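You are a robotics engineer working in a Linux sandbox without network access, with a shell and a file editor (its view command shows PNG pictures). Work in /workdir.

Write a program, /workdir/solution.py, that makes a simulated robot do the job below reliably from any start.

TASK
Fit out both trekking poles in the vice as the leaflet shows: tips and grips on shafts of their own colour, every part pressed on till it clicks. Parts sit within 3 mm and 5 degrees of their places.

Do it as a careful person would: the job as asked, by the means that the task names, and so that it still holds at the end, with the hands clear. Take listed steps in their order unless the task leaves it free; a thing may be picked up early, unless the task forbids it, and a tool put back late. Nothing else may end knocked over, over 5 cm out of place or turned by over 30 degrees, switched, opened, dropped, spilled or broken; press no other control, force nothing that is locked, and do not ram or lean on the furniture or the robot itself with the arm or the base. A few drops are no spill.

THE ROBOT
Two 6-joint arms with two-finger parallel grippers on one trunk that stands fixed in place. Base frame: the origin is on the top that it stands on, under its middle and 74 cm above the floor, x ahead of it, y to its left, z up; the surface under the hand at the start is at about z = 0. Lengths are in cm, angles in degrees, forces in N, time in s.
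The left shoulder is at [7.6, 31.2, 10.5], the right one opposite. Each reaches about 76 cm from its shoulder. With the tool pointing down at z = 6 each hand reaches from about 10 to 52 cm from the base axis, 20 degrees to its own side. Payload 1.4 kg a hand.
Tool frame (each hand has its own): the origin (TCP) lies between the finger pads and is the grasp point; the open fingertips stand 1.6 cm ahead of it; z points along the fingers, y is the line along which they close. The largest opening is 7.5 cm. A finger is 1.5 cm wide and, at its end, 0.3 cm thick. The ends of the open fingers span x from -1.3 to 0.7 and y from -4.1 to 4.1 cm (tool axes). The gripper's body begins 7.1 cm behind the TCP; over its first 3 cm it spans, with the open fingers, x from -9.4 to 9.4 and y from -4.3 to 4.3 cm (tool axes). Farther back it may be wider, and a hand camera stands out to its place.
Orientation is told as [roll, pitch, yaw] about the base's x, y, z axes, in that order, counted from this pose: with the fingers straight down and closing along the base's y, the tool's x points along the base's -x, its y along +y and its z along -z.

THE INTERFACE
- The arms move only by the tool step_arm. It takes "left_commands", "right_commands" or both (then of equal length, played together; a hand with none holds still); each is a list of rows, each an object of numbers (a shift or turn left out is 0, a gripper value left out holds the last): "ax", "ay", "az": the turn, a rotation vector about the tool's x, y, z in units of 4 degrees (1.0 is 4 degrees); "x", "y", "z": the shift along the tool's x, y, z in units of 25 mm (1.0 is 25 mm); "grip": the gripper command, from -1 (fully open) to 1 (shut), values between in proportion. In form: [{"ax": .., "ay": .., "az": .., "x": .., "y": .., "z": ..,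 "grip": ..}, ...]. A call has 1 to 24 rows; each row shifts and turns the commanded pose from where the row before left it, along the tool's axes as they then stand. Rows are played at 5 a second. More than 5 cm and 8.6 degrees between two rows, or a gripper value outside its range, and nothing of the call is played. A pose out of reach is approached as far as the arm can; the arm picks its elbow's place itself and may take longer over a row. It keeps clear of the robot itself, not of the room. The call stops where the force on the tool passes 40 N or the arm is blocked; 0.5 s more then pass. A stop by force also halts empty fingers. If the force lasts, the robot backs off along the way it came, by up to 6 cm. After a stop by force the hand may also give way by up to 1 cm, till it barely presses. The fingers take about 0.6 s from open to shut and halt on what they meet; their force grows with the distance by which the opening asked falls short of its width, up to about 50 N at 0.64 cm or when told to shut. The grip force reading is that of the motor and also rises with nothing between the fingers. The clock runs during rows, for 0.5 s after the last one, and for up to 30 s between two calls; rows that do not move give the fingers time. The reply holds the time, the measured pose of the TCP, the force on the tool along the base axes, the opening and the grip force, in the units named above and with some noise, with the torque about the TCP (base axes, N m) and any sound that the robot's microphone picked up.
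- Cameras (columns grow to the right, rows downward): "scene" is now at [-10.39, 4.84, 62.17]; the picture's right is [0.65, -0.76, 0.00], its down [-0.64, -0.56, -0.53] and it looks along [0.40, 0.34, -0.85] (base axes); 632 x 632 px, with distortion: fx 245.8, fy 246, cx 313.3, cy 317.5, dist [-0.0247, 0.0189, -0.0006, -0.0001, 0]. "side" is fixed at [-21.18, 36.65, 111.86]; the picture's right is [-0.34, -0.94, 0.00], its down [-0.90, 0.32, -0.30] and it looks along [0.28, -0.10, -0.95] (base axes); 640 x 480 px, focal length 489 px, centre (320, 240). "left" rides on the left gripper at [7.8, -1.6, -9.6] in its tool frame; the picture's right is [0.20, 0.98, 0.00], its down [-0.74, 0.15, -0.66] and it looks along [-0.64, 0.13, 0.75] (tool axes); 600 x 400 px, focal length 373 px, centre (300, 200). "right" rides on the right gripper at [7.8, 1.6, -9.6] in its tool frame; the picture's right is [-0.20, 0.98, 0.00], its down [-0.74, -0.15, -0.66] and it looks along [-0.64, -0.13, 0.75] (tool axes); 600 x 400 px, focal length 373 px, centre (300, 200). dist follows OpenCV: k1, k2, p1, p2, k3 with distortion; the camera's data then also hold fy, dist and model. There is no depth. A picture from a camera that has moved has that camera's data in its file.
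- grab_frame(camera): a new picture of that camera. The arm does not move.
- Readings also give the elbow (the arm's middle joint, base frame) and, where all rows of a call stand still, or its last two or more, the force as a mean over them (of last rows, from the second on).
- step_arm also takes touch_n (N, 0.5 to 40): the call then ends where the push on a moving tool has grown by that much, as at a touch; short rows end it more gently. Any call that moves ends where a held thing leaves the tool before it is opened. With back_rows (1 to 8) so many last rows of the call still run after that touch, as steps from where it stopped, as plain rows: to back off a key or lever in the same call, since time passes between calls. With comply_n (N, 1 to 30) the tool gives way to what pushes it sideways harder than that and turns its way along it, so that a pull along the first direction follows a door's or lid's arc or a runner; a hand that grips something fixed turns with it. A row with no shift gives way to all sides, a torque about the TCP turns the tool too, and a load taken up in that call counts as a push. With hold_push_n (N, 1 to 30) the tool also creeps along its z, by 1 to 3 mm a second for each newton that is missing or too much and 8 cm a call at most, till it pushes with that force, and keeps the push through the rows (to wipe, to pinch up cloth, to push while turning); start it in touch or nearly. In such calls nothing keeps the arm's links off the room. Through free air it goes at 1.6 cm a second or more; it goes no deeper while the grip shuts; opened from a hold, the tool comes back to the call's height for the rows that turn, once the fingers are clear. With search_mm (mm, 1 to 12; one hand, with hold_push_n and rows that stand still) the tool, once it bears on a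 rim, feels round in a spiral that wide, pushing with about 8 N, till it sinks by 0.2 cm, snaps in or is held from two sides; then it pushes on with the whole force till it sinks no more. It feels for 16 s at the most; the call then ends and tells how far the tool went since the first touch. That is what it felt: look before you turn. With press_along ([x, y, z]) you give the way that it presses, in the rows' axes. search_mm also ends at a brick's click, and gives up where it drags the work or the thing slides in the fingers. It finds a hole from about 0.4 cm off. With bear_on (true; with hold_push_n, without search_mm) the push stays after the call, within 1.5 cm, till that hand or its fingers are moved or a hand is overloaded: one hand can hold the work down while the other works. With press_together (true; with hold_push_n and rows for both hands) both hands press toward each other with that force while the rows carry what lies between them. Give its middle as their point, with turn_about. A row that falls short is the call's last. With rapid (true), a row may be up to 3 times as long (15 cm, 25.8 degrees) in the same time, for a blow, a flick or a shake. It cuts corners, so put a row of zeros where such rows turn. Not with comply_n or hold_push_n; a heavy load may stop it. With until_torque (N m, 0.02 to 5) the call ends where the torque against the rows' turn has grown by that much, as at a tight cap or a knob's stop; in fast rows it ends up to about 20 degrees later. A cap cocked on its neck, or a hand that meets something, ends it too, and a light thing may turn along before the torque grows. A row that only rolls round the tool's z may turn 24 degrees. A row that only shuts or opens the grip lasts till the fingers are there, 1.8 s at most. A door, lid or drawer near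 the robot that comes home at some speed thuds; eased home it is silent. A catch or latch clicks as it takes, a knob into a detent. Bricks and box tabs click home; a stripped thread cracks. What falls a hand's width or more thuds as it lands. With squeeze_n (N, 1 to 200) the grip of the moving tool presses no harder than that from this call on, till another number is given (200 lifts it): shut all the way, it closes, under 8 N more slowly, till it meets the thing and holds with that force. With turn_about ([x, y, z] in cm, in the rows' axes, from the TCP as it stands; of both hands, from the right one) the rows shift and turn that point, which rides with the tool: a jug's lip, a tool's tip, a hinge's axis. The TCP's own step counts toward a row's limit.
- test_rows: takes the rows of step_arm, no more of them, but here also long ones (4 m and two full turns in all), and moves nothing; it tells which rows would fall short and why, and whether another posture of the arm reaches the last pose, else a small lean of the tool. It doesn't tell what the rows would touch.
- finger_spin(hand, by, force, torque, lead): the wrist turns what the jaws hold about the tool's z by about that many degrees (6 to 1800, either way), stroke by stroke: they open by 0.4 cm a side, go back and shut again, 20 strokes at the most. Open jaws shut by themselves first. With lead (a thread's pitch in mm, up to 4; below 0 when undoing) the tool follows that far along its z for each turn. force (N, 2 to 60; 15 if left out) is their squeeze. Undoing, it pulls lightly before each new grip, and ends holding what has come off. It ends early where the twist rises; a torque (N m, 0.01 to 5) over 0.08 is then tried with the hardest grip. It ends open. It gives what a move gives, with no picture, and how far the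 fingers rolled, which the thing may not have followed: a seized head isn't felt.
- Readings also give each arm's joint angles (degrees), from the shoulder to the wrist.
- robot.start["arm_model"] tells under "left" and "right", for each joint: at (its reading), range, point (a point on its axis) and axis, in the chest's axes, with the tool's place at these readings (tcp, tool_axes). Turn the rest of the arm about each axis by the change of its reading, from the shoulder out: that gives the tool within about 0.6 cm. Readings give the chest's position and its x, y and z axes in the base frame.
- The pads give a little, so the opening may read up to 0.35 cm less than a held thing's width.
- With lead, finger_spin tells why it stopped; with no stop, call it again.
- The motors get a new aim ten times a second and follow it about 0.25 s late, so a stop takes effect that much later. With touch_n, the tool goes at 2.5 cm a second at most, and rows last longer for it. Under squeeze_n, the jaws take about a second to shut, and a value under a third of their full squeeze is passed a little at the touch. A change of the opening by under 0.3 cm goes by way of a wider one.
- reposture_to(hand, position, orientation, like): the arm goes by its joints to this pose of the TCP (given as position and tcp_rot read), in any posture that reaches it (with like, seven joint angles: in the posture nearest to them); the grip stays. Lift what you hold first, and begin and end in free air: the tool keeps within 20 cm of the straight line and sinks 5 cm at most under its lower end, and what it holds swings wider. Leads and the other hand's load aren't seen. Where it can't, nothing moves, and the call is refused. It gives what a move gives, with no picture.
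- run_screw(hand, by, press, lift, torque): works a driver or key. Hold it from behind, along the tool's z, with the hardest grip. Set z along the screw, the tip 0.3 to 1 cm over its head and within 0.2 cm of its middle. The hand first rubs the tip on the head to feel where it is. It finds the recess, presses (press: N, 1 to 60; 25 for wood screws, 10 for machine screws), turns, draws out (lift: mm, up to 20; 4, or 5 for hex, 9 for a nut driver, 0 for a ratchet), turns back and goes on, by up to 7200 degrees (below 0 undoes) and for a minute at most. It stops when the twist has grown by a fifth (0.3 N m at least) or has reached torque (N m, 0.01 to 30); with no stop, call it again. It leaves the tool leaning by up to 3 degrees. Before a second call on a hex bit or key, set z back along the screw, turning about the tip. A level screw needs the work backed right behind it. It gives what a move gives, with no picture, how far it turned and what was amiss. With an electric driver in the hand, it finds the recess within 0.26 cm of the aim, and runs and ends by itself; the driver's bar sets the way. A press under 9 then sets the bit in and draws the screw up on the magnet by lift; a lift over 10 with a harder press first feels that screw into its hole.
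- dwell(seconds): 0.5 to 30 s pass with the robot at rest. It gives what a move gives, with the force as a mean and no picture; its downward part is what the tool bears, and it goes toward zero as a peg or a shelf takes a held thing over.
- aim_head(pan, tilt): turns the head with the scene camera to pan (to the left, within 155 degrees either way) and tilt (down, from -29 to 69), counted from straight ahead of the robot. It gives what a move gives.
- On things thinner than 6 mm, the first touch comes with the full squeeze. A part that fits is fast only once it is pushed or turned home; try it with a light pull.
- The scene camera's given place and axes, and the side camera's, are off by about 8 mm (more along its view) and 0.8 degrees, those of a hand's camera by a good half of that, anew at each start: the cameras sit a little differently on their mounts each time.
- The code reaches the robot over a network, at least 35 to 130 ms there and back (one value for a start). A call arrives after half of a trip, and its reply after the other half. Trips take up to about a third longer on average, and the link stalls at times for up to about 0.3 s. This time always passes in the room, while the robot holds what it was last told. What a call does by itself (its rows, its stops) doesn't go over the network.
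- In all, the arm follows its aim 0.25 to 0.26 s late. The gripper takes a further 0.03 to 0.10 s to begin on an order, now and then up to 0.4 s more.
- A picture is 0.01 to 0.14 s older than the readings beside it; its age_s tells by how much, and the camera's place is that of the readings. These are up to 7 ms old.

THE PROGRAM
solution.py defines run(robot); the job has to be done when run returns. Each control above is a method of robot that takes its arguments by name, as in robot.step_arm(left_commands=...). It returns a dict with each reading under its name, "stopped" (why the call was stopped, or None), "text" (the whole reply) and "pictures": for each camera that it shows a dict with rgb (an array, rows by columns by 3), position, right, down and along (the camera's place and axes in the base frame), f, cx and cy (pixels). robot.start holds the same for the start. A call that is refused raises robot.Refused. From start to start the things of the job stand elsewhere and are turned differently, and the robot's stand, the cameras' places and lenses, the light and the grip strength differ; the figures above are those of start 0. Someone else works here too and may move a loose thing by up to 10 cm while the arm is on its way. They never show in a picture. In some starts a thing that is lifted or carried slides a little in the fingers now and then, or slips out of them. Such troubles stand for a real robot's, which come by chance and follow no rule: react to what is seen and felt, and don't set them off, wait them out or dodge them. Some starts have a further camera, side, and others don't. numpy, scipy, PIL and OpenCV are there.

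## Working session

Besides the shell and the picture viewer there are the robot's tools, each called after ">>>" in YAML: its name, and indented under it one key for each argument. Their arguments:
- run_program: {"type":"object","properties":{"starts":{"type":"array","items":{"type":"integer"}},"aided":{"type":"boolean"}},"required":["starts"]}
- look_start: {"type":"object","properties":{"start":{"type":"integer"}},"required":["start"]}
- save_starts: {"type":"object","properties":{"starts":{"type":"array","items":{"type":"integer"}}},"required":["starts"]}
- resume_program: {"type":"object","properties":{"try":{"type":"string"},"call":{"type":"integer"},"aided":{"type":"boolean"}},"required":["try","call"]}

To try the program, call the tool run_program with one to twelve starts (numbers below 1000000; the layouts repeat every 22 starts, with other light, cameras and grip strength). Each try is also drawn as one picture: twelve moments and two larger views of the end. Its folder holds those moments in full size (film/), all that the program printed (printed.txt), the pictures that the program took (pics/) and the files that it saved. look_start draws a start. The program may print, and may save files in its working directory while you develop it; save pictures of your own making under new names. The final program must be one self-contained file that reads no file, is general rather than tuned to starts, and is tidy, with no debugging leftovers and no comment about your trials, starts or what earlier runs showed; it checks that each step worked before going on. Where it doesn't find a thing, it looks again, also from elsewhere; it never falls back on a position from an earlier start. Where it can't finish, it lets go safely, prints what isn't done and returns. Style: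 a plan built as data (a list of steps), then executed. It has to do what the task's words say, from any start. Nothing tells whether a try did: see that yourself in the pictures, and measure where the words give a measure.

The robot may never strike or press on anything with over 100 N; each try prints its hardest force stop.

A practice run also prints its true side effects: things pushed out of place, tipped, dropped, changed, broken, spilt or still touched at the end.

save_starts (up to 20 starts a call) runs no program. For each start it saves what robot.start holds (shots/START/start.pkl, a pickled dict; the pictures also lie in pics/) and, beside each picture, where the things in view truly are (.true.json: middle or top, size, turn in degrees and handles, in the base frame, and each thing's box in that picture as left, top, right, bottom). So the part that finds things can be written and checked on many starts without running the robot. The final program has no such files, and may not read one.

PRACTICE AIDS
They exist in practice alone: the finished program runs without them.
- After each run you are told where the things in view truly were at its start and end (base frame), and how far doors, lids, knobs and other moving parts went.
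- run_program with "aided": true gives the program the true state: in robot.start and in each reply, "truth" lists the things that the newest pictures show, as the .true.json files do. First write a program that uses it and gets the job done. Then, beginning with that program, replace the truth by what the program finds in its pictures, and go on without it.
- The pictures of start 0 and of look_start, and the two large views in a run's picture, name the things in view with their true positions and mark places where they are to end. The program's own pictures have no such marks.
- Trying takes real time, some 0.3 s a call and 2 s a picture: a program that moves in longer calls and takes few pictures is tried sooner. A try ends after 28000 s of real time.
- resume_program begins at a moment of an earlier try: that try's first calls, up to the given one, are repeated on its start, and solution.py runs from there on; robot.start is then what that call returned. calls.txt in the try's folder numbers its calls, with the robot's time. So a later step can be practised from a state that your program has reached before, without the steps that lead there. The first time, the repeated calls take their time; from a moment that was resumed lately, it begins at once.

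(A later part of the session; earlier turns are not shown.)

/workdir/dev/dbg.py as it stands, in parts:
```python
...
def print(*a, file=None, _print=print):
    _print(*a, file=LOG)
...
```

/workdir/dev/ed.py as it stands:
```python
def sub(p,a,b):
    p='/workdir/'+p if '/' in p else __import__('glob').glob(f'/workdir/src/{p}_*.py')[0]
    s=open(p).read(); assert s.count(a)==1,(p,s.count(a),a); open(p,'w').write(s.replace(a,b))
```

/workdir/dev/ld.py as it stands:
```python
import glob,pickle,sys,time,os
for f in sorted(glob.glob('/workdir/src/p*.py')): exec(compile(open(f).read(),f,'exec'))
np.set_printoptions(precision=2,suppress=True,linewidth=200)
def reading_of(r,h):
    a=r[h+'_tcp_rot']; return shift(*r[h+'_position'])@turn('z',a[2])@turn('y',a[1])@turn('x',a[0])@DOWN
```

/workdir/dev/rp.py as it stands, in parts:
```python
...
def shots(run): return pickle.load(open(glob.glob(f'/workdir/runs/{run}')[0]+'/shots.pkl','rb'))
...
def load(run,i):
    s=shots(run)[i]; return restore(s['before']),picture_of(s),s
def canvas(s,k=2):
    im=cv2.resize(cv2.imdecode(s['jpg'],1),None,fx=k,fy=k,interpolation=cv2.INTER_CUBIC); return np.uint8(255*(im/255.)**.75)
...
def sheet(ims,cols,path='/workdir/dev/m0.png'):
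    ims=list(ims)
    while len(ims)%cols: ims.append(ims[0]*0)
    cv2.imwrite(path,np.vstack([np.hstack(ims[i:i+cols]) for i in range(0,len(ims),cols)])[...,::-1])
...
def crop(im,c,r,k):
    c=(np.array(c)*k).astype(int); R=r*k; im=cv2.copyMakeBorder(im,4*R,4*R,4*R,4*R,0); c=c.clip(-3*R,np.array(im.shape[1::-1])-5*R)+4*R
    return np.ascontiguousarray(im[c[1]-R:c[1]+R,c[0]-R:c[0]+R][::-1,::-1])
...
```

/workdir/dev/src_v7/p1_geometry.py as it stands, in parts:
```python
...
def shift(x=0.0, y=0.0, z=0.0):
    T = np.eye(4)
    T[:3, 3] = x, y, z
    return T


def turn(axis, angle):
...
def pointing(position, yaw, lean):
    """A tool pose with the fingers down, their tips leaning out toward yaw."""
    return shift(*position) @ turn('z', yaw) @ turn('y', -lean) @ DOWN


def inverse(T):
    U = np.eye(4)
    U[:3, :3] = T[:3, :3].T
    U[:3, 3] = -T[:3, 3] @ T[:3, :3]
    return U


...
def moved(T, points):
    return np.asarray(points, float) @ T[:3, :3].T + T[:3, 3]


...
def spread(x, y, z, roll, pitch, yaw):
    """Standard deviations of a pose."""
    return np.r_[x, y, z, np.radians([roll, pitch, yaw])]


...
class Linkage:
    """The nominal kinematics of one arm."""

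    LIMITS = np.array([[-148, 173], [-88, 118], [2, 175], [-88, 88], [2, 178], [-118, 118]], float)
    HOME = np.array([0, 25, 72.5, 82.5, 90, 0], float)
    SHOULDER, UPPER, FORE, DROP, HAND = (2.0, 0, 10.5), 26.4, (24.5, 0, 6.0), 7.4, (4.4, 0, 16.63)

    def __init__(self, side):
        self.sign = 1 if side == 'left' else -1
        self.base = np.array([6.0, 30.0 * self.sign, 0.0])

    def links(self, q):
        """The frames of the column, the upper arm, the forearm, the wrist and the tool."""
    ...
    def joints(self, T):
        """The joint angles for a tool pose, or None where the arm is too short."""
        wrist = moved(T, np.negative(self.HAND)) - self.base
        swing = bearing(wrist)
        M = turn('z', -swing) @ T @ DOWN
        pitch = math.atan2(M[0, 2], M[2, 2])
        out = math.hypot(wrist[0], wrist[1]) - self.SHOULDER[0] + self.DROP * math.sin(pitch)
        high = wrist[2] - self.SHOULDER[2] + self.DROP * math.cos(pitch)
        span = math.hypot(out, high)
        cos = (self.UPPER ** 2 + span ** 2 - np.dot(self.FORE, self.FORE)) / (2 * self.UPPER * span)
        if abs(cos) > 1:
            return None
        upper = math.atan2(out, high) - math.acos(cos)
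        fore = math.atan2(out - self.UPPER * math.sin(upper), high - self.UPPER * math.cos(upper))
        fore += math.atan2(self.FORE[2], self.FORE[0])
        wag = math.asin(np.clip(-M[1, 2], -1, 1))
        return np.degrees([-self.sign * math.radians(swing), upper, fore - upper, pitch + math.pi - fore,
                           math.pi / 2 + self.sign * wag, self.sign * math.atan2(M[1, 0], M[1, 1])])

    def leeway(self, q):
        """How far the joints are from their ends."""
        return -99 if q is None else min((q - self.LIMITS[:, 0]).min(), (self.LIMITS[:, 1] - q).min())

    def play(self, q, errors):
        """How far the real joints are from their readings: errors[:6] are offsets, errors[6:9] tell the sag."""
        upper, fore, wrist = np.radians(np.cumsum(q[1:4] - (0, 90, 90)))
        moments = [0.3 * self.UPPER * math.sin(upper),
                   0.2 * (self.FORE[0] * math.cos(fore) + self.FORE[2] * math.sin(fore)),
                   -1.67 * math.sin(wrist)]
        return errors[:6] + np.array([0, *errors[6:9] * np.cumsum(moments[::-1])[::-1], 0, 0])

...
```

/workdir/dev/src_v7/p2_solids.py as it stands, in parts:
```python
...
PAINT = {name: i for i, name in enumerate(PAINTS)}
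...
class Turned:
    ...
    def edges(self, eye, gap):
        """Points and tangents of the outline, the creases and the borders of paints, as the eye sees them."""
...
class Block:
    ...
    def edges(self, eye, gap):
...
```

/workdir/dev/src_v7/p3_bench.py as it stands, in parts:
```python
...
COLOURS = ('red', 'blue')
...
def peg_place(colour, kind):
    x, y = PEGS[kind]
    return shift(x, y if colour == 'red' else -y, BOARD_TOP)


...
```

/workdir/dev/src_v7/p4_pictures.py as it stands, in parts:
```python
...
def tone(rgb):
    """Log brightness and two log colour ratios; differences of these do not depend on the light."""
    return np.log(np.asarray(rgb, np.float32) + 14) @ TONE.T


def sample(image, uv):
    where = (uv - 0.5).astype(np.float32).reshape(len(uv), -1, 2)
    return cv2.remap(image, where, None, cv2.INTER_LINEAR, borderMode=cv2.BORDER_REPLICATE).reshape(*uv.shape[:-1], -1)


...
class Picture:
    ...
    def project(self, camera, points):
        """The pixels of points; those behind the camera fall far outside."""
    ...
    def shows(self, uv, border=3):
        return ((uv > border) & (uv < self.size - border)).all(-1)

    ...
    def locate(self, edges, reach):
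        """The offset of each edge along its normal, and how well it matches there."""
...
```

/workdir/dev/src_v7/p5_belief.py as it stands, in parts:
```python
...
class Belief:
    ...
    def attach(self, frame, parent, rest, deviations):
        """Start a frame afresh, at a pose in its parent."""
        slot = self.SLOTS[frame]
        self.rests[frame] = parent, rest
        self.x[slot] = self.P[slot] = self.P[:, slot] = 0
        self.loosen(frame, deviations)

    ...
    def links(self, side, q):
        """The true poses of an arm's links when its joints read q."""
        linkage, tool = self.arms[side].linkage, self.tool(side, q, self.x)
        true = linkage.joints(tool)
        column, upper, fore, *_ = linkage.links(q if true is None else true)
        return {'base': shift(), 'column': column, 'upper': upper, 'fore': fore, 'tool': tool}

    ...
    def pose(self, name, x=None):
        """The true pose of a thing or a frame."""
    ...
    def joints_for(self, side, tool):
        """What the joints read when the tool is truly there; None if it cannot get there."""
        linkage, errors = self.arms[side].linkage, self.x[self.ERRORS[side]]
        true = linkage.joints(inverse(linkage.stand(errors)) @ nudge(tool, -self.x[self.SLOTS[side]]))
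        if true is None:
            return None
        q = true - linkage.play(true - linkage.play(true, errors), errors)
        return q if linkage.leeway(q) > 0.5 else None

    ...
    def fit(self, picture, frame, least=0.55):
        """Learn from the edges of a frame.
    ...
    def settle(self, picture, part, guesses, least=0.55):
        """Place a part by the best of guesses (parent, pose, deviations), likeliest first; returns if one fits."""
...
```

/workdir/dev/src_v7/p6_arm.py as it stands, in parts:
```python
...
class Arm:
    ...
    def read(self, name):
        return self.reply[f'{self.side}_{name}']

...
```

```bash
cd /workdir; cat src/p4_pictures.py; cat dev/build.sh dev/rp.py
```

```text
# ---------------------------------------------------------------- pictures

TONE = np.array([[0.3, 0.3, 0.3], [0.71, 0.0, -0.71], [0.41, -0.82, 0.41]], np.float32)
# How bright a round part (first row) and what lies behind it may be: the hand shades neither, the one or the other.
LIGHTS = np.array([[1.0, 0.4, 1.15], [1.0, 0.8, 0.5]])


def tone(rgb):
    """Log brightness and two log colour ratios; differences of these do not depend on the light."""
    return np.log(np.asarray(rgb, np.float32) + 14) @ TONE.T


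def sample(image, uv):
    where = (uv - 0.5).astype(np.float32).reshape(len(uv), -1, 2)
    return cv2.remap(image, where, None, cv2.INTER_LINEAR, borderMode=cv2.BORDER_REPLICATE).reshape(*uv.shape[:-1], -1)


def likeness(step, wants):
    """1 where a step of tone is one of those wanted, 0 where there is none or another."""
    best, whole = 0, (step * step).sum(-1)
    for want in np.moveaxis(np.float32(wants), -2, 0):
        size = np.maximum((want * want).sum(-1), 0.03)
        gain = (step * want).sum(-1) / size
        across = np.maximum(whole - gain * gain * size, 0) / (size * np.maximum(gain, 0.6) ** 2 + 0.02)
        best = np.maximum(best, np.clip(gain / 0.6, 0, 1) * np.clip(1 - 1.6 * across, 0, 1))
    return best


def keep(table, rows):
    return {key: column[rows] for key, column in table.items()}


def cast(solids, eye, rays):
    """What rays meet among solids [(shape, pose)] and the table: distance, index, paint and shaded colour.

    They pass through what is right at the eye, which is the camera's own housing.
    """
    depth = np.where(rays[:, 2] < -1e-3, -eye[2] / np.minimum(rays[:, 2], -1e-3), 1e4)
    who, paint, rise = np.full(len(rays), -1), np.zeros(len(rays), int), np.ones(len(rays))
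    for index, (shape, T) in enumerate(solids):
        to = moved(T, shape.middle) - eye
        near = np.flatnonzero(to @ to - (rays @ to) ** 2 < shape.bound ** 2)
        if len(near):
            t, paints, normals = shape.hit(moved(inverse(T), eye), rays[near] @ T[:3, :3])
            first = (t < depth[near]) & (t > 3)
            near = near[first]
            depth[near], who[near], paint[near], rise[near] = t[first], index, paints[first], normals[first] @ T[2, :3]
    return depth, who, paint, RGB[paint] * (0.75 + 0.25 * rise[:, None])


class Picture:
    """A picture with its lens. Poses of cameras have x to the right, y down and z along the view."""

    def __init__(self, reply, name):
        shot, self.camera = reply['pictures'][name], f'{name} camera'
        self.rgb = cv2.GaussianBlur(shot['rgb'].astype(np.float32), (0, 0), 0.6)
        self.tones, self.blurred = tone(self.rgb), {}
        self.size = np.array(self.rgb.shape[1::-1])
        self.focal, self.centre = np.array([shot['f'], shot.get('fy', shot['f'])]), np.array([shot['cx'], shot['cy']])
        self.distortion = shot.get('dist', np.zeros(5))
        self.given = shift(*shot['position'])
        u, _, vt = np.linalg.svd(np.c_[shot['right'], shot['down'], shot['along']])
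        self.given[:3, :3] = u @ vt

    def project(self, camera, points):
        """The pixels of points; those behind the camera fall far outside."""
        X = moved(inverse(camera), points)
        x, y = np.moveaxis(X[..., :2] / np.maximum(X[..., 2:], 1e-3), -1, 0)
        k1, k2, p1, p2, k3 = self.distortion
        r2 = np.minimum(x * x + y * y, 4)
        gain = 1 + r2 * (k1 + r2 * (k2 + r2 * k3))
        x, y = x * gain + 2 * p1 * x * y + p2 * (r2 + 2 * x * x), y * gain + p1 * (r2 + 2 * y * y) + 2 * p2 * x * y
        return np.stack([x, y], -1) * self.focal + self.centre

    def shows(self, uv, border=3):
        return ((uv > border) & (uv < self.size - border)).all(-1)

    def rays(self, camera, uv):
        return unit(np.c_[(uv - self.centre) / self.focal, np.ones(len(uv))]) @ camera[:3, :3].T

    def covered(self, camera, solids):
        """A mask of the pixels that show any of some solids."""
        who = cast(solids, camera[:3, 3], self.rays(camera, grid(*(np.arange(2, n, 4) for n in self.size))))[1]
        return cv2.resize(np.uint8(who >= 0).reshape(self.size // 4).T, tuple(self.size)) > 0

    def flow(self, camera, points):
        """How the pixels of points move as these shift and turn about the camera."""
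        X = moved(inverse(camera), points)
        J = np.zeros((len(points), 2, 3))
        J[:, 0, 0] = J[:, 1, 1] = 1
        J[:, :, 2] = -X[:, :2] / X[:, 2:]
        J = J * (self.focal / X[:, 2:])[..., None] @ camera[:3, :3].T
        return np.concatenate([J, np.cross((points - camera[:3, 3])[:, None], J)], -1)

    def outline(self, camera, solids, wanted, spacing=4.0):
        """The edges of the wanted solids that should show, each with its step of tone in the three lights."""
        eye, found = camera[:3, 3], [(np.zeros(0, int), np.zeros((0, 3)), np.zeros((0, 3)))]
        for index in wanted:
            shape, T = solids[index]
            gap = spacing * max(np.linalg.norm(moved(T, shape.middle) - eye), 8) / self.focal[0]
            points, along = shape.edges(moved(inverse(T), eye), gap)
            found.append((np.full(len(points), index), moved(T, points), along @ T[:3, :3].T))
        e = dict(zip(('who', 'point', 'along'), map(np.concatenate, zip(*found))))
        e['uv'] = self.project(camera, e['point'])
        e = keep(e, self.shows(e['uv']))
        e['normal'] = unit(self.project(camera, e['point'] + 0.01 * e['along']) - e['uv'])[:, ::-1] * [1, -1]
        distance = np.linalg.norm(e['point'] - eye, axis=1)
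        seen = (cast(solids, eye, unit(e['point'] - eye))[0] > distance - 0.25) & (distance > 8)
        own, tones, paints = np.zeros(len(seen), bool), [], []
        for side in (-1.3, 1.3):
            depth, who, paint, colour = cast(solids, eye, self.rays(camera, e['uv'] + side * e['normal']))
            mine = who == e['who']
            own |= mine
            seen &= (depth > distance - np.where(mine, 1.2, 0.3)) | (who < 0)
            seen &= mine | (paint != PAINT['robot'])
            tones.append(tone(colour[:, None] * np.where(mine[:, None], *LIGHTS[:, None])[..., None]))
            paints.append(paint)
        e['want'] = tones[1] - tones[0]
        flat = np.array([isinstance(solids[index][0], Block) for index in e['who']], bool)
        e['want'][flat] = e['want'][flat, :1]
        return keep(e, seen & own & (paints[0] != paints[1]) & (np.linalg.norm(e['want'][:, 0], axis=1) > 0.16))

    def shading(self, camera, solids, index):
        """How well light and dark within the outline of a solid go with its form, from -1 to 1."""
        (shape, T), eye = solids[index], camera[:3, 3]
        uv = self.project(camera, moved(T, shape.cloud))
        uv = grid(*(np.linspace(low, high, 32) for low, high in zip(uv.min(0), uv.max(0))))
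        rays = self.rays(camera, uv)
        inside = np.uint8((cast(solids, eye, rays)[1] == index) & self.shows(uv)).reshape(32, 32)
        inside = np.flatnonzero(cv2.erode(inside, np.ones((5, 5), np.uint8), borderValue=0))
        if len(inside) < 40:
            return 0
        _, paint, normal = shape.hit(moved(inverse(T), eye), rays[inside] @ T[:3, :3])
        wanted = tone(RGB[paint])[:, 0] + (normal @ T[:3, :3].T * (0.25 * UP - 0.2 * rays[inside])).sum(1)
        seen = sample(self.tones, uv[inside, None])[:, 0, 0]
        return unit(wanted - wanted.mean()) @ unit(seen - seen.mean())

    def agreement(self, edges, uv, blur):
        """How well the edges would match, were they at uv (candidates by edges by 2)."""
        if blur not in self.blurred:
            self.blurred[blur] = cv2.GaussianBlur(self.tones, (0, 0), blur)
        image, off = self.blurred[blur], edges['normal'] * (1.3 * blur + 0.7)
        return likeness(sample(image, uv + off) - sample(image, uv - off), 0.8 * edges['want']).mean(1)

    def locate(self, edges, reach):
        """The offset of each edge along its normal, and how well it matches there."""
        s = np.arange(-2 * reach - 8, 2 * reach + 9) / 2
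        at = edges['uv'][:, None] + s[:, None] * edges['normal'][:, None]
        aside = 0.8 * edges['normal'][:, None, ::-1] * [1, -1]
        rgb = (sample(self.rgb, at + aside) + sample(self.rgb, at - aside)) / 2
        tones, step, s = tone(rgb), rgb[:, 8:] - rgb[:, :-8], s[4:-4]
        slope = ((rgb[:, 5:-3] - rgb[:, 3:-5]) * unit(step)).sum(-1)
        crisp = np.clip(slope / (0.22 * np.linalg.norm(step, axis=-1) + 1), 0, 1)
        match = crisp * likeness(tones[:, 8:] - tones[:, :-8], edges['want'][:, None]) * (np.abs(s) <= reach + 0.5)
        match[:, 1:-1] *= (slope[:, 1:-1] >= slope[:, :-2]) & (slope[:, 1:-1] > slope[:, 2:])
        rows, best = np.arange(len(match)), (match * np.exp(-0.5 * (s / reach) ** 2)).argmax(1).clip(1, len(s) - 2)
        a, b, c = (slope[rows, best + k] for k in (-1, 0, 1))
        return s[best] + np.clip((a - c) / np.minimum(a - 2 * b + c, -1e-6), -1, 1) / 4, match[rows, best]


# ---------------------------------------------------------------- finding things from afar, by their colours

SHADES = {'table': (0, 0, 0), 'board': (-0.62, 0.18, 0.05), 'vice': (-0.5, -0.35, 0.04), 'red': (-0.66, 0.6, 0.44),
          'blue': (-0.58, -0.92, 0.04), 'paper': (0.2, -0.19, 0.03), 'dark': (-1.15, -0.27, 0.05)}
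CELL = 0.5


def shade_maps(tones, table):
    """For each shade a map of where it shows. The shades count from the table's tone, the mode of `table`."""
    wood = table[(table[:, 1] > 0.12) & (table[:, 2] < 0)]
    mode = np.median(wood if len(wood) > 20 else table, 0)
    for _ in range(4):
        near = table[np.linalg.norm((table - mode) * [0.5, 1, 1], axis=1) < 0.09]
        mode = near.mean(0) if len(near) else mode
    weights = np.float32([0.45, 1, 1])
    off = np.stack([(((tones - mode - np.float32(shade)) * weights) ** 2).sum(-1) for shade in SHADES.values()])
    nearest = off.argmin(0)
    return {name: np.float32((nearest == i) & (off[i] < (0.45 if name in COLOURS else 0.17) ** 2))
            for i, name in enumerate(SHADES)}


def stencil(frame, kinds):
    """How a frame with these kinds of parts looks from afar: [(shade, height, points on that level, weight)]."""
    if frame == 'vice':
        along = np.arange(-16, 17, 2)
        return [('vice', 3, grid((-1.8, 1.8), along), 1.5), ('table', 0, grid((7,), along), 0.5),
                ('red', 3.6, grid((0,), (13.5, 4.5)), 0.5), ('blue', 3.6, grid((0,), (-13.5, -4.5)), 0.5)]
    if frame == 'leaflet':
        across, face = np.arange(-20, 21, 2.5), lambda z, ys: grid((-9.6 + 0.55 * z,), ys)
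        return ([('paper', z, face(z, across), 0.4) for z in (1, 4, 8, 13, 19, 25)]
                + [(shade, z, face(z, (-y, y)), 0.3) for z in (1, 4, 8)
                   for shade, y in (('paper', 20.2), ('table', 22.2))]
                + [('table', 0, grid((-11,), across), 1.0)])
    rim = np.r_[grid((-8.7, 8.7), np.arange(-5.7, 6, 1.9)), grid(np.arange(-7, 8, 2), (-5.7, 5.7))]
    marks = {'tip': [(frame, 2.5)], 'basket': [('dark', 2)], 'foot': [], 'cap': [('dark', 2)],
             'grip': [(frame, z) for z in (3, 6, 9, 12)]}
    return ([('board', 1, rim, 2.0), ('board', 1, grid((-4.5, 1.5), (-4, 0, 4)), 0.5),
             ('table', 0.5, rim * (1.22, 1.32), 1.5)]
            + [(shade, z, peg_place(frame, kind)[None, :2, 3], 0.25) for kind in kinds for shade, z in marks[kind]])


def find(picture, camera, layers, area, yaws, screens):
    """Where in the area (x0, x1, y0, y1) a stencil fits best: x, y, yaw and a score from 0 to 1.

    What is hidden by the screens, a list of solids, speaks neither for a place nor against it.
    """
    pad = math.ceil(max(np.hypot(*points.T).max() for _, _, points, _ in layers) / CELL) + 1
    xs, ys = (np.arange(round(a / CELL) - pad, round(b / CELL) + pad) * CELL for a, b in (area[:2], area[2:]))
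    top = picture.project(camera, grid(np.arange(0, 36, 1.5), np.arange(-70, 70, 1.5), (0,)))
    top = top[picture.shows(top)]
    if len(top) < 20:
        return 0, 0, 0, 0
    shades = shade_maps(picture.tones, sample(picture.tones, top[:, None])[:, 0])
    hidden, levels = picture.covered(camera, screens), []
    for shade, z, _, _ in layers:
        uv = np.float32(picture.project(camera, plane(xs, ys, z)).clip(-9, 999) - 0.5)
        shown = np.where(hidden, np.float32(0.55), shades[shade])
        levels.append(cv2.GaussianBlur(cv2.remap(shown, uv, None, cv2.INTER_LINEAR, borderValue=0.3), (0, 0), 0.9))
    n, m, best = len(xs) - 2 * pad, len(ys) - 2 * pad, (-np.inf,)
    for yaw in yaws:
        score = 0
        for level, (_, _, points, weight) in zip(levels, layers):
            cells = np.rint(points @ turn('z', yaw)[:2, :2].T / CELL).astype(int) + pad
            score = score + weight * np.log(0.2 + 0.8 * sum(level[i:i + n, j:j + m] for i, j in cells) / len(cells))
        i, j = np.unravel_index(score.argmax(), score.shape)
        best = max(best, (score[i, j], xs[i + pad], ys[j + pad], yaw))
    return (*best[1:], math.exp(best[0] / sum(layer[3] for layer in layers)))
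#!/bin/bash
# dev build: $1 = python dict of drop chances by kind, $2 = salt
cd /workdir; { cat src/p*.py; echo; echo "CHANCE = ${1:-dict()}; SALT = ${2:-0}"; cat dev/dbg.py; } > solution.py; python3 -c "import ast;ast.parse(open('/workdir/solution.py').read())"
# offline replay of logged snapshots
exec(open('/workdir/dev/ld.py').read())
@functools.cache
def shots(run): return pickle.load(open(glob.glob(f'/workdir/runs/{run}')[0]+'/shots.pkl','rb'))
def restore(snap):
    B=Belief(); B.x=snap['x'].copy(); B.P=snap['P'].astype(float); B.rests=dict(snap['rests'])
    for n,(f,at) in snap['things'].items():
        if n in B.things: B.things[n].frame,B.things[n].at=f,at
    for s,(q,o) in snap['arms'].items():
        a=Arm.__new__(Arm); a.side,a.belief,a.linkage=s,B,Linkage(s); a.body=Body(a.linkage.sign); a.q,a.opening,a.resting=q.copy(),o,q.copy()
        a.mount=B.rests[f'{s} camera'][1]; a.load=None; B.arms[s]=a
    return B
def picture_of(s):
    name=s['camera'].split()[0]
    return Picture({'pictures':{name:dict(s['shot'],rgb=cv2.imdecode(s['jpg'],1))}},name)
def load(run,i):
    s=shots(run)[i]; return restore(s['before']),picture_of(s),s
def canvas(s,k=2):
    im=cv2.resize(cv2.imdecode(s['jpg'],1),None,fx=k,fy=k,interpolation=cv2.INTER_CUBIC); return np.uint8(255*(im/255.)**.75)
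def dots(im,uv,c,k=2,r=1.3):
    for u,v in uv:
        if abs(u)<2000 and abs(v)<2000: cv2.circle(im,(int(u*16*k-8),int(v*16*k-8)),int(r*16),c,-1,cv2.LINE_AA,4)
def sheet(ims,cols,path='/workdir/dev/m0.png'):
    ims=list(ims)
    while len(ims)%cols: ims.append(ims[0]*0)
    cv2.imwrite(path,np.vstack([np.hstack(ims[i:i+cols]) for i in range(0,len(ims),cols)])[...,::-1])
def true_of(s,name,near=None):
    kind=name.split()[1]; c=[t for t in s['truth'] or () if {'grip':'pole grip'}.get(kind,kind) in t['name']]
    return min(c,key=lambda t:np.linalg.norm(np.array(t['centre'])-near)) if c else None
def crop(im,c,r,k):
    c=(np.array(c)*k).astype(int); R=r*k; im=cv2.copyMakeBorder(im,4*R,4*R,4*R,4*R,0); c=c.clip(-3*R,np.array(im.shape[1::-1])-5*R)+4*R
    return np.ascontiguousarray(im[c[1]-R:c[1]+R,c[0]-R:c[0]+R][::-1,::-1])
def loose_shots(runs,kinds):
    """pictures in which a loose part was fitted from the base frame: (run, i, name, fitted pose)"""
    for run in runs:
        S=shots(run)
        for i,s in enumerate(S[:-1]):
            b=S[i+1]['before']; name=[n for n,(f,_) in b['things'].items() if f=='part']
            if name and name[0].split()[1] in kinds and b['rests']['part'][0]=='base' and any(m[0]=='part' for m in s['marks']):
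                yield run,i,name[0],s['frames']['part']
```

```bash
cd /workdir; cat dev/dbg.py; cat dev/ov2.py; cat dev/ed.py; cat dev/t_stray.py; ls runs | tail -12
```

```text
# ================= dev harness
import pickle, time, traceback
np.set_printoptions(precision=2, suppress=True, linewidth=200)
LOG = open('log.txt', 'w'); SHOTS = []; TRUTH = {}; SEEN = {}
def log(*a):
    print(*a, file=LOG); LOG.flush()
def watch(truth, n):
    TRUTH['all'] = truth
    for t in truth:
        if 'board' in t['name'] or 'leaflet' in t['name']:
            old = SEEN.get(t['name']); new = np.r_[t['centre'][:2], t['yaw']]
            if old is not None and np.abs((new - old) * [1, 1, .2]).max() > 0.35: log('MOVED', t['name'], old, new, 'call', n)
            if old is None or np.abs((new - old) * [1, 1, .2]).max() > 0.35: SEEN[t['name']] = new
class Spy:
    def __init__(s, robot):
        s._r = robot; s.start = robot.start; s.Refused = robot.Refused; s.n = 0
        if s.start.get('truth'): watch(s.start['truth'], 0)
    def __getattr__(s, name):
        def call(**kw):
            injected = False
            if name == 'step_arm' and DROP.get('now'):
                DROP['now'] = False; key = [k for k in kw if 'commands' in k][0]; rows = [dict(r) for r in kw[key]]
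                k = int(RNG.integers(0, max(1, len(rows) - 2))); rows = rows[:k + 2]; rows[k]['grip'] = float(np.clip(1 - (DROP['width'] + 1.5) / 3.75, -1, 1))
                kw = {key: rows + [{}]}; log('INJECTED DROP at row', k); injected = True
            r = getattr(s._r, name)(**kw); s.n += 1
            if injected: r['stopped'] = 'the held thing left the tool (injected)'
            if r.get('truth'): watch(r['truth'], s.n)
            if name == 'step_arm':
                h = 'left' if 'left_commands' in kw else 'right'; rows = kw[h + '_commands']
                opt = {k: v for k, v in kw.items() if 'commands' not in k}
                extra = {k: v for k, v in r.items() if not k.startswith(('left_', 'right_', 'chest', 'head', 'left j', 'right j')) and k not in ('text', 'truth', 'pictures', 'clock') and v}
                log(f"  #{s.n} t={r['clock']:.0f} {h[0].upper()} {len(rows)} rows", opt or '', 'grip %.2f' % rows[0]['grip'] if 'grip' in rows[0] else '', np.array(r[h + '_position']), 'F', np.array(r[h + '_force']), 'w', r[h + '_gripper_width'], r[h + '_finger_force'], extra or '')
            elif name == 'test_rows':
                if 'short' in r['text']: log('  refused:', r['text'][-110:])
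            elif name != 'grab_frame': log(f'  #{s.n}', name, kw, r.get('stopped'), r.get('heard'))
            return r
        return call
def wrap_method(cls, name, after=None):
    old = getattr(cls, name)
    def new(self, *a, **k):
        if after is None: log(name, *[x for x in a if isinstance(x, (str, int, float))])
        try: out = old(self, *a, **k)
        except Trouble as t:
            log('TROUBLE in', name, t); raise
        if after: after(self, out, *a, **k)
        return out
    setattr(cls, name, new)
def frames_of(B): return {n: B.pose(n) for n in (*SIDES, *B.rests)}
def snapshot(B):
    return dict(x=B.x.copy(), P=B.P.astype(np.float32), rests=dict(B.rests), things={n: (t.frame, t.at) for n, t in B.things.items()},
                arms={s: (a.q.copy(), a.opening) for s, a in B.arms.items()})
_fit = Belief.fit
def fit(self, picture, frame, *a, **k):
    if not SHOTS or SHOTS[-1]['id'] is not picture.given:
        SHOTS.append(dict(id=picture.given, jpg=picture.jpg, shot=picture.meta, camera=picture.camera, marks=[], truth=TRUTH.get('all'), before=snapshot(self)))
    f0 = frames_of(self); m = _fit(self, picture, frame, *a, **k); f1 = frames_of(self); side = picture.camera.split()[0]
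    if frame in SIDES: d = self.x[self.SLOTS[picture.camera]]
    elif frame == 'part' and self.rests['part'][0] in SIDES: d = between(inverse(f0[side]) @ f0['part'], inverse(f1[side]) @ f1['part'])
    elif side in SIDES: d = between(f0[side], f0[frame] @ inverse(f1[frame]) @ f1[side])
    else: d = between(f0[frame], f1[frame])
    e = self.edges(picture, frame)
    good = np.zeros(0, bool)
    if len(e['uv']):
        off, q = picture.locate(e, 2); good = (q > .3) & (abs(off) < 1.8)
    SHOTS[-1]['marks'].append((frame, e['uv'], good)); SHOTS[-1]['frames'] = f1
    log(f'    pic{len(SHOTS) - 1} {frame:5s}', np.r_[d[:3], np.degrees(d[3:])], f"{'ok' if m else 'FAILED'} {good.mean() if len(good) else 0:.2f} n={len(good)}", {str(k): round(float(v), 1) for k, v in (m or {}).items() if v < .45} or '')
    return m
Belief.fit = fit
_pinit = Picture.__init__
def pinit(self, reply, name):
    _pinit(self, reply, name); shot = reply['pictures'][name]
    self.jpg = cv2.imencode('.png', shot['rgb'])[1]; self.meta = {k: v for k, v in shot.items() if k != 'rgb'}
Picture.__init__ = pinit
def true_near(name, p):
    c = [t for t in TRUTH.get('all') or () if name in t['name']]
    return min(c, key=lambda t: np.linalg.norm(np.array(t['centre']) - p)) if c else None
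_shading = Picture.shading
def shading(self, *a):
    v = _shading(self, *a); SHOTS[-1].setdefault('shading', []).append(v); log(f'    pic{len(SHOTS) - 1} shading {v:.2f}'); return v
Picture.shading = shading
def report(f, part):
    T = f.belief.pose(part); p = moved(T, f.belief.things[part].shape.middle); kind = part.split()[1]
    t = true_near({'grip': 'pole grip'}.get(kind, kind), p)
    log('    BELIEF', part, p, 'foot %.2f' % T[2, 3], 'tilt %.1f' % math.degrees(math.acos(min(1, T[2, 2]))), 'TRUE', t and (t['centre'], t['tilt'], t['foot_top_z']))
def dump():
    pickle.dump(SHOTS, open('shots.pkl', 'wb'))
wrap_method(Fitter, 'choose', lambda s, out, part, *a: out and log('choose', part, out[0].side, 'lean %.0f hold %.1f' % (-tilt_of(out[1] @ DOWN, 0), out[1][2, 3]), 'twist %.0f' % wrapped(out[2] - out[0].facing(s.belief.pose(part)[:3, 3]))))
for n in ('take', 'mount', 'press', 'set_down', 'seek', 'confirm', 'lose', 'recover', 'holds_fast', 'shove', 'overview', 'measure'): wrap_method(Fitter, n)
for n in ('take', 'let_go'): wrap_method(Fitter, n, lambda s, out, part: report(s, part))
for n in ('confirm', 'seek_on_stub'): wrap_method(Fitter, n, lambda s, out, part, *a: out and report(s, part))
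wrap_method(Fitter, 'fit_out', lambda s, out, part: log('HOME', part))
DROP = {}; RNG = np.random.default_rng(0)
_choose = Fitter.choose; SHOVED = set()
def choose(self, part):
    if self.belief.things[part].frame == 'part' and not self.on_stub(part) and part not in SHOVED and self.belief.things[part].shape.top < (7 if self.belief.pose(part)[2, 2] > .9 else 99):
        SHOVED.add(part)
        if RNG.random() < CHANCE.get('shove', 0): log('INJECTED no hand'); return None
    return _choose(self, part)
Fitter.choose = choose
_locate = Fitter.locate
def locate(self, part):
    _locate(self, part); frame = self.belief.things[part].frame
    if frame in COLOURS and part not in SHOVED and RNG.random() < CHANCE.get('board', 0):
        SHOVED.add(part); a = RNG.uniform(0, 7); d = RNG.uniform(3, 10); T = shift(d * math.cos(a), d * math.sin(a)) @ self.belief.rests[frame][1] @ turn('z', RNG.uniform(-20, 20))
        pts = moved(inverse(self.belief.pose('vice')) @ T, self.belief.things[f'{frame} board'].shape.cloud)
        if np.abs(pts[:, 1]).min() > 20: log('INJECTED board shift', frame, T[:2, 3] - self.belief.rests[frame][1][:2, 3]); self.belief.rests[frame] = 'base', T
Fitter.locate = locate
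_play = Arm.play
def play(self, rows, **options):
    part = next((p for p in PARTS if self.belief.things[p].frame == 'part'), None)
    if self.load and part in DROP and 'grip' not in rows[0] and (options.get('touch_n') == 15 or not CHANCE.get('steer')):
        DROP[part] -= 1
        if DROP[part] < 0: del DROP[part]; DROP.update(now=True, width=self.opening)
    return _play(self, rows, **options)
Arm.play = play
wrap_method(Fitter, 'spot', lambda s, out, frame, *a: log('spot', frame, out, s.belief.pose(frame)[:2, 3]))
wrap_method(Evidence, 'patches', lambda s, out: log('patches', [spot for _, spot in out]))
wrap_method(Search, 'next_spot', lambda s, out: log('next', *out))
wrap_method(Arm, 'route', lambda s, out, *a: log('route', np.array([s.linkage.links(q)[-1][2, 3] for q in out or ()])))
_evidence = Evidence.__init__
def evidence(self, belief, picture, shape):
    SHOTS.append(dict(id=picture.given, jpg=picture.jpg, shot=picture.meta, camera=picture.camera, marks=[], truth=TRUTH.get('all'), before=snapshot(belief),
                      lost=[n for n, t in belief.things.items() if t.shape is shape][0]))
    log(f'    pic{len(SHOTS) - 1} evidence'); _evidence(self, belief, picture, shape)
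Evidence.__init__ = evidence
def print(*a, file=None, _print=print):
    _print(*a, file=LOG)
_run = run
def run(robot):
    t0 = time.time(); global RNG
    RNG = np.random.default_rng(int(robot.start['pictures']['scene']['rgb'].astype(int).sum()) + SALT)
    for p in PARTS:
        if RNG.random() < CHANCE.get(p.split()[1], 0): DROP[p] = int(RNG.choice(CHANCE.get('when', [0, 1, 1, 2, 2, 2, 3, 3, 4])))
    log('DROPS', DROP)
    try: _run(Spy(robot))
    except Exception: log(traceback.format_exc()); __import__('sys').stdout.write('CRASH\n')
    finally: log('real time', time.time() - t0); dump()
wrap_method(Fitter, 'straighten')
_back = Arm.back_out
def back_out(self):
    n = len(self.trail); _back(self)
    if n != len(self.trail): log('BACKED OUT', n - len(self.trail), 'of', n)
Arm.back_out = back_out
# usage: ov2.py "[(run,idx),...]" cols width [nomarks]
import sys,pickle,numpy as np,cv2,functools,glob
L=functools.cache(lambda r:pickle.load(open(glob.glob(f'/workdir/runs/{r}')[0]+'/shots.pkl','rb')))
cols=int(sys.argv[2]); w=int(sys.argv[3]); ims=[]
for r,i in eval(sys.argv[1]):
    if i>=len(L(r)): continue
    s=L(r)[i]; im=cv2.resize(cv2.imdecode(s['jpg'],1),None,fx=2,fy=2,interpolation=cv2.INTER_CUBIC); im=np.uint8(255*(im/255.)**.75)
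    if len(sys.argv)<5:
      for fr,uv,good in s['marks']:
        for (u,v),g in zip(uv,good): cv2.circle(im,(int(u*32-8),int(v*32-8)),30,(0,255,0) if g else (255,0,255),-1,cv2.LINE_AA,4)
    im=cv2.resize(np.ascontiguousarray(im[::-1,::-1] if 'scene' not in s['camera'] else im),(w,w*2//3),interpolation=cv2.INTER_AREA)
    cv2.putText(im,f"{r[-7:]} {i}",(4,16),0,0.55,(255,255,0),2); ims.append(im)
while len(ims)%cols: ims.append(ims[0]*0)
cv2.imwrite('/workdir/dev/m0.png',np.vstack([np.hstack(ims[i:i+cols]) for i in range(0,len(ims),cols)])[...,::-1])
def sub(p,a,b):
    p='/workdir/'+p if '/' in p else __import__('glob').glob(f'/workdir/src/{p}_*.py')[0]
    s=open(p).read(); assert s.count(a)==1,(p,s.count(a),a); open(p,'w').write(s.replace(a,b))
exec(open('/workdir/dev/fake.py').read())
rng=np.random.default_rng(int(sys.argv[1])); out=[]
t0=time.time()
while time.time()-t0<500:
    n=int(rng.integers(22)); R=Fake(n); f=R.f=Fitter(R); B=f.belief
    for k in('vice','red','blue','leaflet'): B.attach(k,'base',standing(*LAY[n][k]),np.zeros(6))
    for arm in f.arms:
        cloud=arm.obstacles(); poses=[standing(*arm.linkage.base[:2],yaw*arm.linkage.sign)@pointing((19,0,22),0,15) for yaw in (55,40,25,10,0)]
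        arm.q=arm.resting=max(map(arm.linkage.joints,poses),key=lambda q:min(4,*arm.room(q,cloud)[::2]))
    k=int(rng.integers(10)); part=PARTS[k]
    for p in PARTS[:k]:
        c,kind=p.split(); B.things[p].frame,B.things[p].at='vice',shift(0,STUBS[c,KINDS[kind].stub],KINDS[kind].seat)
    src=B.pose(part)[:3,3]; stub=f.stub(part); th=B.things[part]; th.frame='lost'; sol=B.solids(); spec=KINDS[part.split()[1]]
    blocks=[(s,T) for s,T in sol.values() if isinstance(s,Block)]+[(a.body.socket,shift()) for a in f.arms]+[(a.body.plate,shift()) for a in f.arms]; tree=cKDTree(np.concatenate([moved(T,s.cloud) for s,T in sol.values() if not isinstance(s,Block)]+[moved(shift(*a.linkage.base),a.body.column.cloud) for a in f.arms]))
    while True:
        spot=src+(stub-src)*rng.random()**2+rng.normal(0,6,3); spot[2]=0
        for c in COLOURS:
            if (abs(moved(inverse(B.pose(c)),spot))[:2]<(9,6)).all(): spot[2]=1
        tilt=rng.choice([t for t in spec.rests if t not in (25,155,150)]); T=th.shape.resting(spot+0.02*UP,rng.uniform(0,360),tilt); pts=moved(T,th.shape.cloud)
        if spot[0]>-7 and abs(spot[1]-LAY[n]['vice'][1])<60 and min(s.gap(moved(inverse(U),pts)).min() for s,U in blocks)>0 and tree.query(pts)[0].min()>0.5: break
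    B.attach('part','base',T,np.zeros(6)); th.frame,th.at='part',shift()
    res='NONE'; P=[Planner(a,part) for a in f.arms]; t1=time.time()
    for aim in range(4):
        if any(True for p in P for m in p.moves(aim)): res=f'aim{aim}'; break
    else:
        if any(next(p.shoves(),None) for p in P): res='shove'
    print(res,part.split()[1],tilt,n,part.split()[0],spot.round(1),'%.0f'%bearing(T[:3,2]),'%.0fs'%(time.time()-t1),flush=True)
025_start50
025_start51
025_start52
025_start53
026_start54
026_start55
026_start56
026_start57
026_start59
026_start60
026_start61
026_start62
```

```bash
cd /workdir; export OMP_NUM_THREADS=1; cat > dev/t_b.py <<'EOF'
exec(open('/workdir/dev/rp.py').read())
ims=[]
for run,i in (('026_start61',48),('026_start61',50),('026_start61',53)):
    B,pic,s=load(run,i)
    side=s['camera'].split()[0]
    col='blue' if s['lost'].startswith('blue') else 'red' if 'lost' in s else None
    for c in COLOURS:
        p=moved(B.pose(c)@peg_place(c,'basket'),np.zeros(3)); uv=pic.project(B.pose(pic.camera),p)
        if pic.shows(uv): ims.append(crop(canvas(s,3),uv,70,3))
sheet(ims,3)
EOF
python3 - <<'EOF'
exec(open('/workdir/dev/rp.py').read())
S=shots('026_start61'); print([(i,s.get('lost'),[m[0] for m in s['marks']]) for i,s in enumerate(S) if 45<i<58])
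ims=[]
for i in (48,50,52,54,56):
    B,pic,s=load('026_start61',i)
    for c in COLOURS:
        p=moved(B.pose(c)@peg_place(c,'basket'),np.zeros(3)); uv=pic.project(B.pose(pic.camera),p)
        if pic.shows(uv): ims.append(crop(canvas(s,2),uv,80,2))
sheet(ims[:3],3)
EOF
```

```text
[(46, None, ['blue', 'leaflet']), (47, None, ['vice', 'red', 'blue', 'leaflet']), (48, 'blue basket', ['part', 'part', 'part', 'part', 'part', 'part']), (49, None, ['part', 'part']), (50, None, ['part', 'part']), (51, None, ['vice', 'red', 'blue', 'leaflet']), (52, 'blue basket', ['part', 'part', 'part', 'part', 'part', 'part']), (53, None, ['part', 'part']), (54, None, ['part', 'part']), (55, None, ['vice', 'red', 'blue', 'leaflet']), (56, 'blue basket', ['part', 'part', 'part', 'part', 'part', 'part']), (57, None, ['part', 'part'])]
```

View /workdir/dev/m0.png

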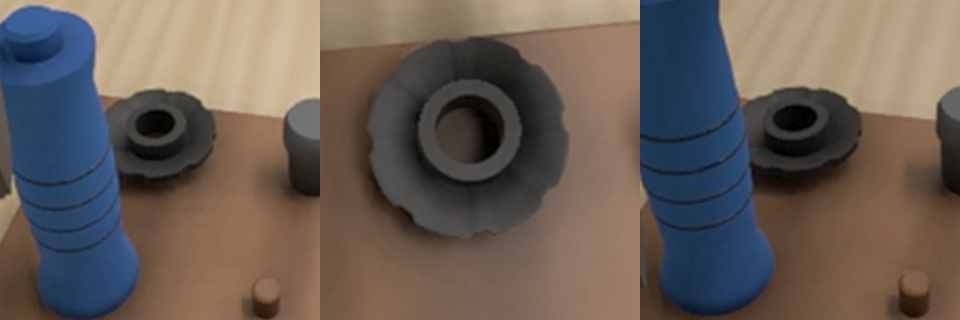

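```bash
cd /workdir; export OMP_NUM_THREADS=1; grep -E "pic(48|49|50|52|53|54) " runs/026_start61/log.txt | cut -c1-110 | head -30; python3 dev/ov2.py "[('026_start61',49),('026_start61',50)]" 2 600
```

```text
    pic48 evidence
    pic48 part  [ 0.31 -0.53  0.46  2.04  0.39  0.03] ok 0.87 n=38 
    pic48 shading 0.10
    pic48 part  [ 0.23 -0.1   0.16  0.62  0.65  0.01] ok 0.92 n=38 
    pic48 shading 0.84
    pic48 part  [ 0.33 -0.49  0.25  0.72  0.58 -0.18] ok 0.60 n=40 
    pic48 shading 0.30
    pic48 part  [ 0.  0.  0.  0. -0. -0.] FAILED 0.55 n=40 
    pic48 part  [ 0.  0.  0. -0. -0.  0.] FAILED 0.46 n=37 
    pic48 part  [-0.49 -0.    0.33  3.26 -3.2  -0.63] ok 0.70 n=40 
    pic48 shading -0.22
    pic49 part  [ 0.  0.  0.  0.  0. -0.] FAILED 0.52 n=107 
    pic49 part  [ 0.  0.  0.  0.  0. -0.] FAILED 0.35 n=91 
    pic50 part  [0. 0. 0. 0. 0. 0.] FAILED 0.47 n=109 
    pic50 part  [0. 0. 0. 0. 0. 0.] FAILED 0.40 n=92 
    pic52 evidence
    pic52 part  [ 0.16 -0.38  0.53  2.3   0.49  0.  ] ok 0.88 n=41 
    pic52 shading 0.02
    pic52 part  [ 0.2  -0.03  0.17  1.06  0.04  0.02] ok 0.93 n=43 
    pic52 shading 0.85
    pic52 part  [-0. -0. -0. -0.  0.  0.] FAILED 0.33 n=42 
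    pic52 part  [ 0.  0.  0.  0. -0.  0.] FAILED 0.49 n=43 
    pic52 part  [-0.44 -0.31  0.42  4.45 -4.29 -1.06] ok 0.62 n=48 
    pic52 shading 0.03
    pic52 part  [ 0.  0.  0. -0. -0.  0.] FAILED 0.43 n=42 
    pic53 part  [ 0. -0. -0. -0.  0. -0.] FAILED 0.63 n=109 
    pic53 part  [ 0. -0. -0. -0.  0. -0.] FAILED 0.30 n=92 
    pic54 part  [ 0. -0. -0. -0. -0. -0.] FAILED 0.46 n=107 
    pic54 part  [ 0. -0. -0. -0. -0. -0.] FAILED 0.34 n=92 
```

View /workdir/dev/m0.png

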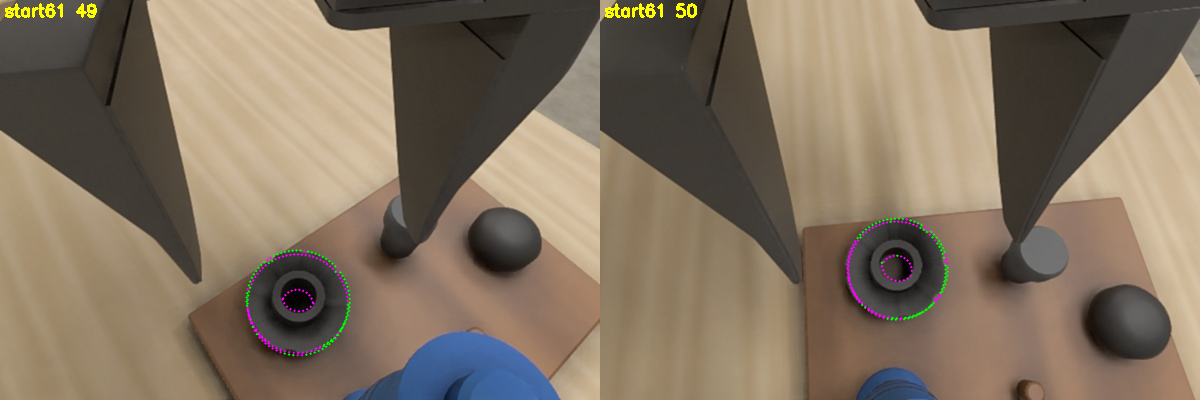

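```bash
cd /workdir; export OMP_NUM_THREADS=1; python3 - <<'EOF'
exec(open('/workdir/dev/rp.py').read())
np.set_printoptions(precision=2,suppress=True,linewidth=200)
B,pic,s=load('026_start61',50); part='blue basket'
pose=B.pose(part); print(B.things[part].frame,pose[:3,3])
print(B.settle(pic,part,[('base',pose,spread(.35,.35,.15,3,3,3))],0.3))
e=B.edges(pic,'part'); off,m=pic.locate(e,2); r=np.hypot(*moved(inverse(B.pose(part)),e['point'])[:,:2].T)
good=(m>.3)&(abs(off)<1.8); print(good.mean(),good[r>2].mean(),(r<2).mean())
for k in range(0,len(r),6):
    a,b=[sample(pic.rgb,(e['uv'][k]+d*e['normal'][k])[None,None])[0,0] for d in(-2,2)]
    print('%.1f'%r[k],a.round(),b.round(),(tone(b)-tone(a)),e['want'][k][[0,2]].ravel(),'%.2f %.1f'%(m[k],off[k]))
EOF
```

```text
part [ 15.08 -53.98   1.02]
True
0.6111111111111112 0.6770833333333334 0.1111111111111111
2.5 [53. 51. 49.] [26. 17.  9.] [-0.68  0.34 -0.01] [0.63 0.44 0.   0.03 0.38 0.01] 0.00 -3.2
2.5 [49. 36. 28.] [53. 49. 46.] [ 0.2  -0.21 -0.01] [-0.63 -0.44 -0.   -0.03 -0.38 -0.01] 0.00 -3.8
2.5 [70. 55. 47.] [50. 43. 39.] [-0.18 -0.09 -0.01] [-0.63 -0.44 -0.   -0.02 -0.38 -0.01] 0.42 -0.0
2.5 [30. 20. 15.] [25. 21. 17.] [ 0.   -0.15 -0.02] [-0.63 -0.44 -0.   -0.03 -0.38 -0.01] 0.36 -0.7
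2.5 [62. 47. 39.] [57. 54. 51.] [ 0.07 -0.19 -0.03] [-0.63 -0.44 -0.   -0.02 -0.38 -0.01] 0.45 1.2
2.5 [76. 61. 53.] [52. 49. 47.] [-0.17 -0.15 -0.03] [-0.63 -0.44 -0.   -0.02 -0.38 -0.01] 0.48 -0.2
2.5 [94. 74. 65.] [75. 64. 57.] [-0.12 -0.06 -0.01] [-0.63 -0.44 -0.   -0.02 -0.38 -0.01] 0.85 2.6
2.5 [99. 81. 70.] [47. 45. 44.] [-0.44 -0.17 -0.02] [-0.63 -0.44 -0.   -0.03 -0.38 -0.01] 0.86 -0.9
2.5 [98. 81. 70.] [45. 43. 42.] [-0.47 -0.16 -0.02] [-0.63 -0.44 -0.   -0.03 -0.38 -0.01] 0.92 -1.0
2.5 [108.  83.  70.] [44. 39. 35.] [-0.56 -0.15 -0.02] [-0.63 -0.45 -0.   -0.03 -0.38 -0.01] 0.95 0.8
2.5 [63. 49. 38.] [28. 27. 25.] [-0.4  -0.22 -0.01] [-0.63 -0.45 -0.   -0.03 -0.38 -0.01] 0.97 -1.2
2.5 [92. 77. 58.] [42. 39. 37.] [-0.46 -0.2   0.03] [-1.2  -0.23  0.04 -0.55 -0.21  0.04] 1.00 -0.5
2.5 [73. 52. 38.] [49. 45. 43.] [-0.11 -0.3  -0.  ] [-0.63 -0.45 -0.   -0.03 -0.38 -0.01] 0.90 -0.1
2.5 [49. 33. 22.] [52. 49. 46.] [ 0.26 -0.34  0.01] [-0.63 -0.45 -0.   -0.03 -0.38 -0.01] 0.00 -3.2
2.5 [45. 31. 20.] [35. 26. 20.] [-0.1  -0.13  0.02] [-0.63 -0.45 -0.   -0.03 -0.38 -0.01] 0.56 -0.2
2.5 [27. 16. 10.] [53. 50. 48.] [ 0.66 -0.34 -0.01] [-0.63 -0.44 -0.   -0.03 -0.38 -0.01] 0.00 -3.8
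2.5 [35. 25. 18.] [52. 49. 48.] [ 0.44 -0.25 -0.01] [-0.63 -0.44 -0.   -0.03 -0.38 -0.01] 0.00 -3.5
0.8 [50. 49. 47.] [1. 1. 0.] [-1.3   0.01 -0.  ] [0.62 0.44 0.   0.01 0.38 0.01] 0.00 -3.2
```

```bash
cd /workdir; export OMP_NUM_THREADS=1; python3 - <<'EOF'
exec(open('dev/ed.py').read())
sub('p4',"""# How bright a round part (first row) and what lies behind it may be: the hand shades neither, the one or the other.
LIGHTS = np.array([[1.0, 0.4, 1.15], [1.0, 0.8, 0.5]])""","""# How bright these may be together, in light and shade: a round part, what lies behind it, and a board under it.
LIGHTS = np.array([[1.0, 0.4, 1.15, 1.15], [1.0, 0.8, 0.5, 0.5], [1.0, 0.8, 0.5, 0.22]])""")
sub('p4',"""            tones.append(tone(colour[:, None] * np.where(mine[:, None], *LIGHTS[:, None])[..., None]))""",
"""            tones.append(tone(colour[:, None] * LIGHTS[np.where(mine, 0, 1 + (paint == PAINT['board'])), :, None]))""")
sub('p4',"each with its step of tone in the three lights.","each with its step of tone in each light.")
# A
sub('p1','''        """The joint angles for a tool pose, or None where the arm is too short."""''','''        """The joint angles for a tool pose; where the arm is too short, the elbow is past its end."""''')
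sub('p1',"""        if abs(cos) > 1:
            return None
        upper = math.atan2(out, high) - math.acos(cos)""","""        upper = math.atan2(out, high) - math.acos(np.clip(cos, -1, 1))""")
sub('p1',"[-88, 118], [2, 175]","[-88, 118], [18, 175]")
sub('p5',"""        true = linkage.joints(tool)
        column, upper, fore, *_ = linkage.links(q if true is None else true)""","""        column, upper, fore, *_ = linkage.links(linkage.joints(tool))""")
sub('p5',"""        if true is None:
            return None
        q = true - linkage.play(true - linkage.play(true, errors), errors)
        return q if linkage.leeway(q) > 0.5 else None""","""        q = true - linkage.play(true - linkage.play(true, errors), errors)
        return q if linkage.leeway(q) > 0.5 else None""")
EOF
cat dev/ld.py; python3 - <<'EOF'
exec(open('/workdir/dev/rp.py').read())
L=Linkage('left'); print(L.joints(pointing((90,30,10),0,0)).round(1), L.joints(pointing((9,30,-5),0,0)).round(1))
for i in (49,50,53,54,57):
    B,pic,s=load('026_start61',i); part='blue basket'; pose=B.pose(part); shape=B.things[part].shape
    flipped = pose @ shift(z=shape.top) @ turn('y', 180); out=[]
    for T in (pose,flipped):
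        B,pic,s=load('026_start61',i); B.attach('part','base',T,spread(.35,.35,.15,3,3,3)); B.things[part].frame='part'
        out.append(B.fit(pic,'part',0.2).get(part))
    print(i,np.round(out,2))
EOF
```

```text
import glob,pickle,sys,time,os
for f in sorted(glob.glob('/workdir/src/p*.py')): exec(compile(open(f).read(),f,'exec'))
np.set_printoptions(precision=2,suppress=True,linewidth=200)
def reading_of(r,h):
    a=r[h+'_tcp_rot']; return shift(*r[h+'_position'])@turn('z',a[2])@turn('y',a[1])@turn('x',a[0])@DOWN
[-0.  74.8 13.8 91.5 90.   0. ] [ -0.  -39.9 171.4  48.5  90.    0. ]
49 [0.88 0.8 ]
50 [0.88 0.9 ]
53 [0.84 0.82]
54 [0.85 0.91]
57 [0.82 0.84]
```

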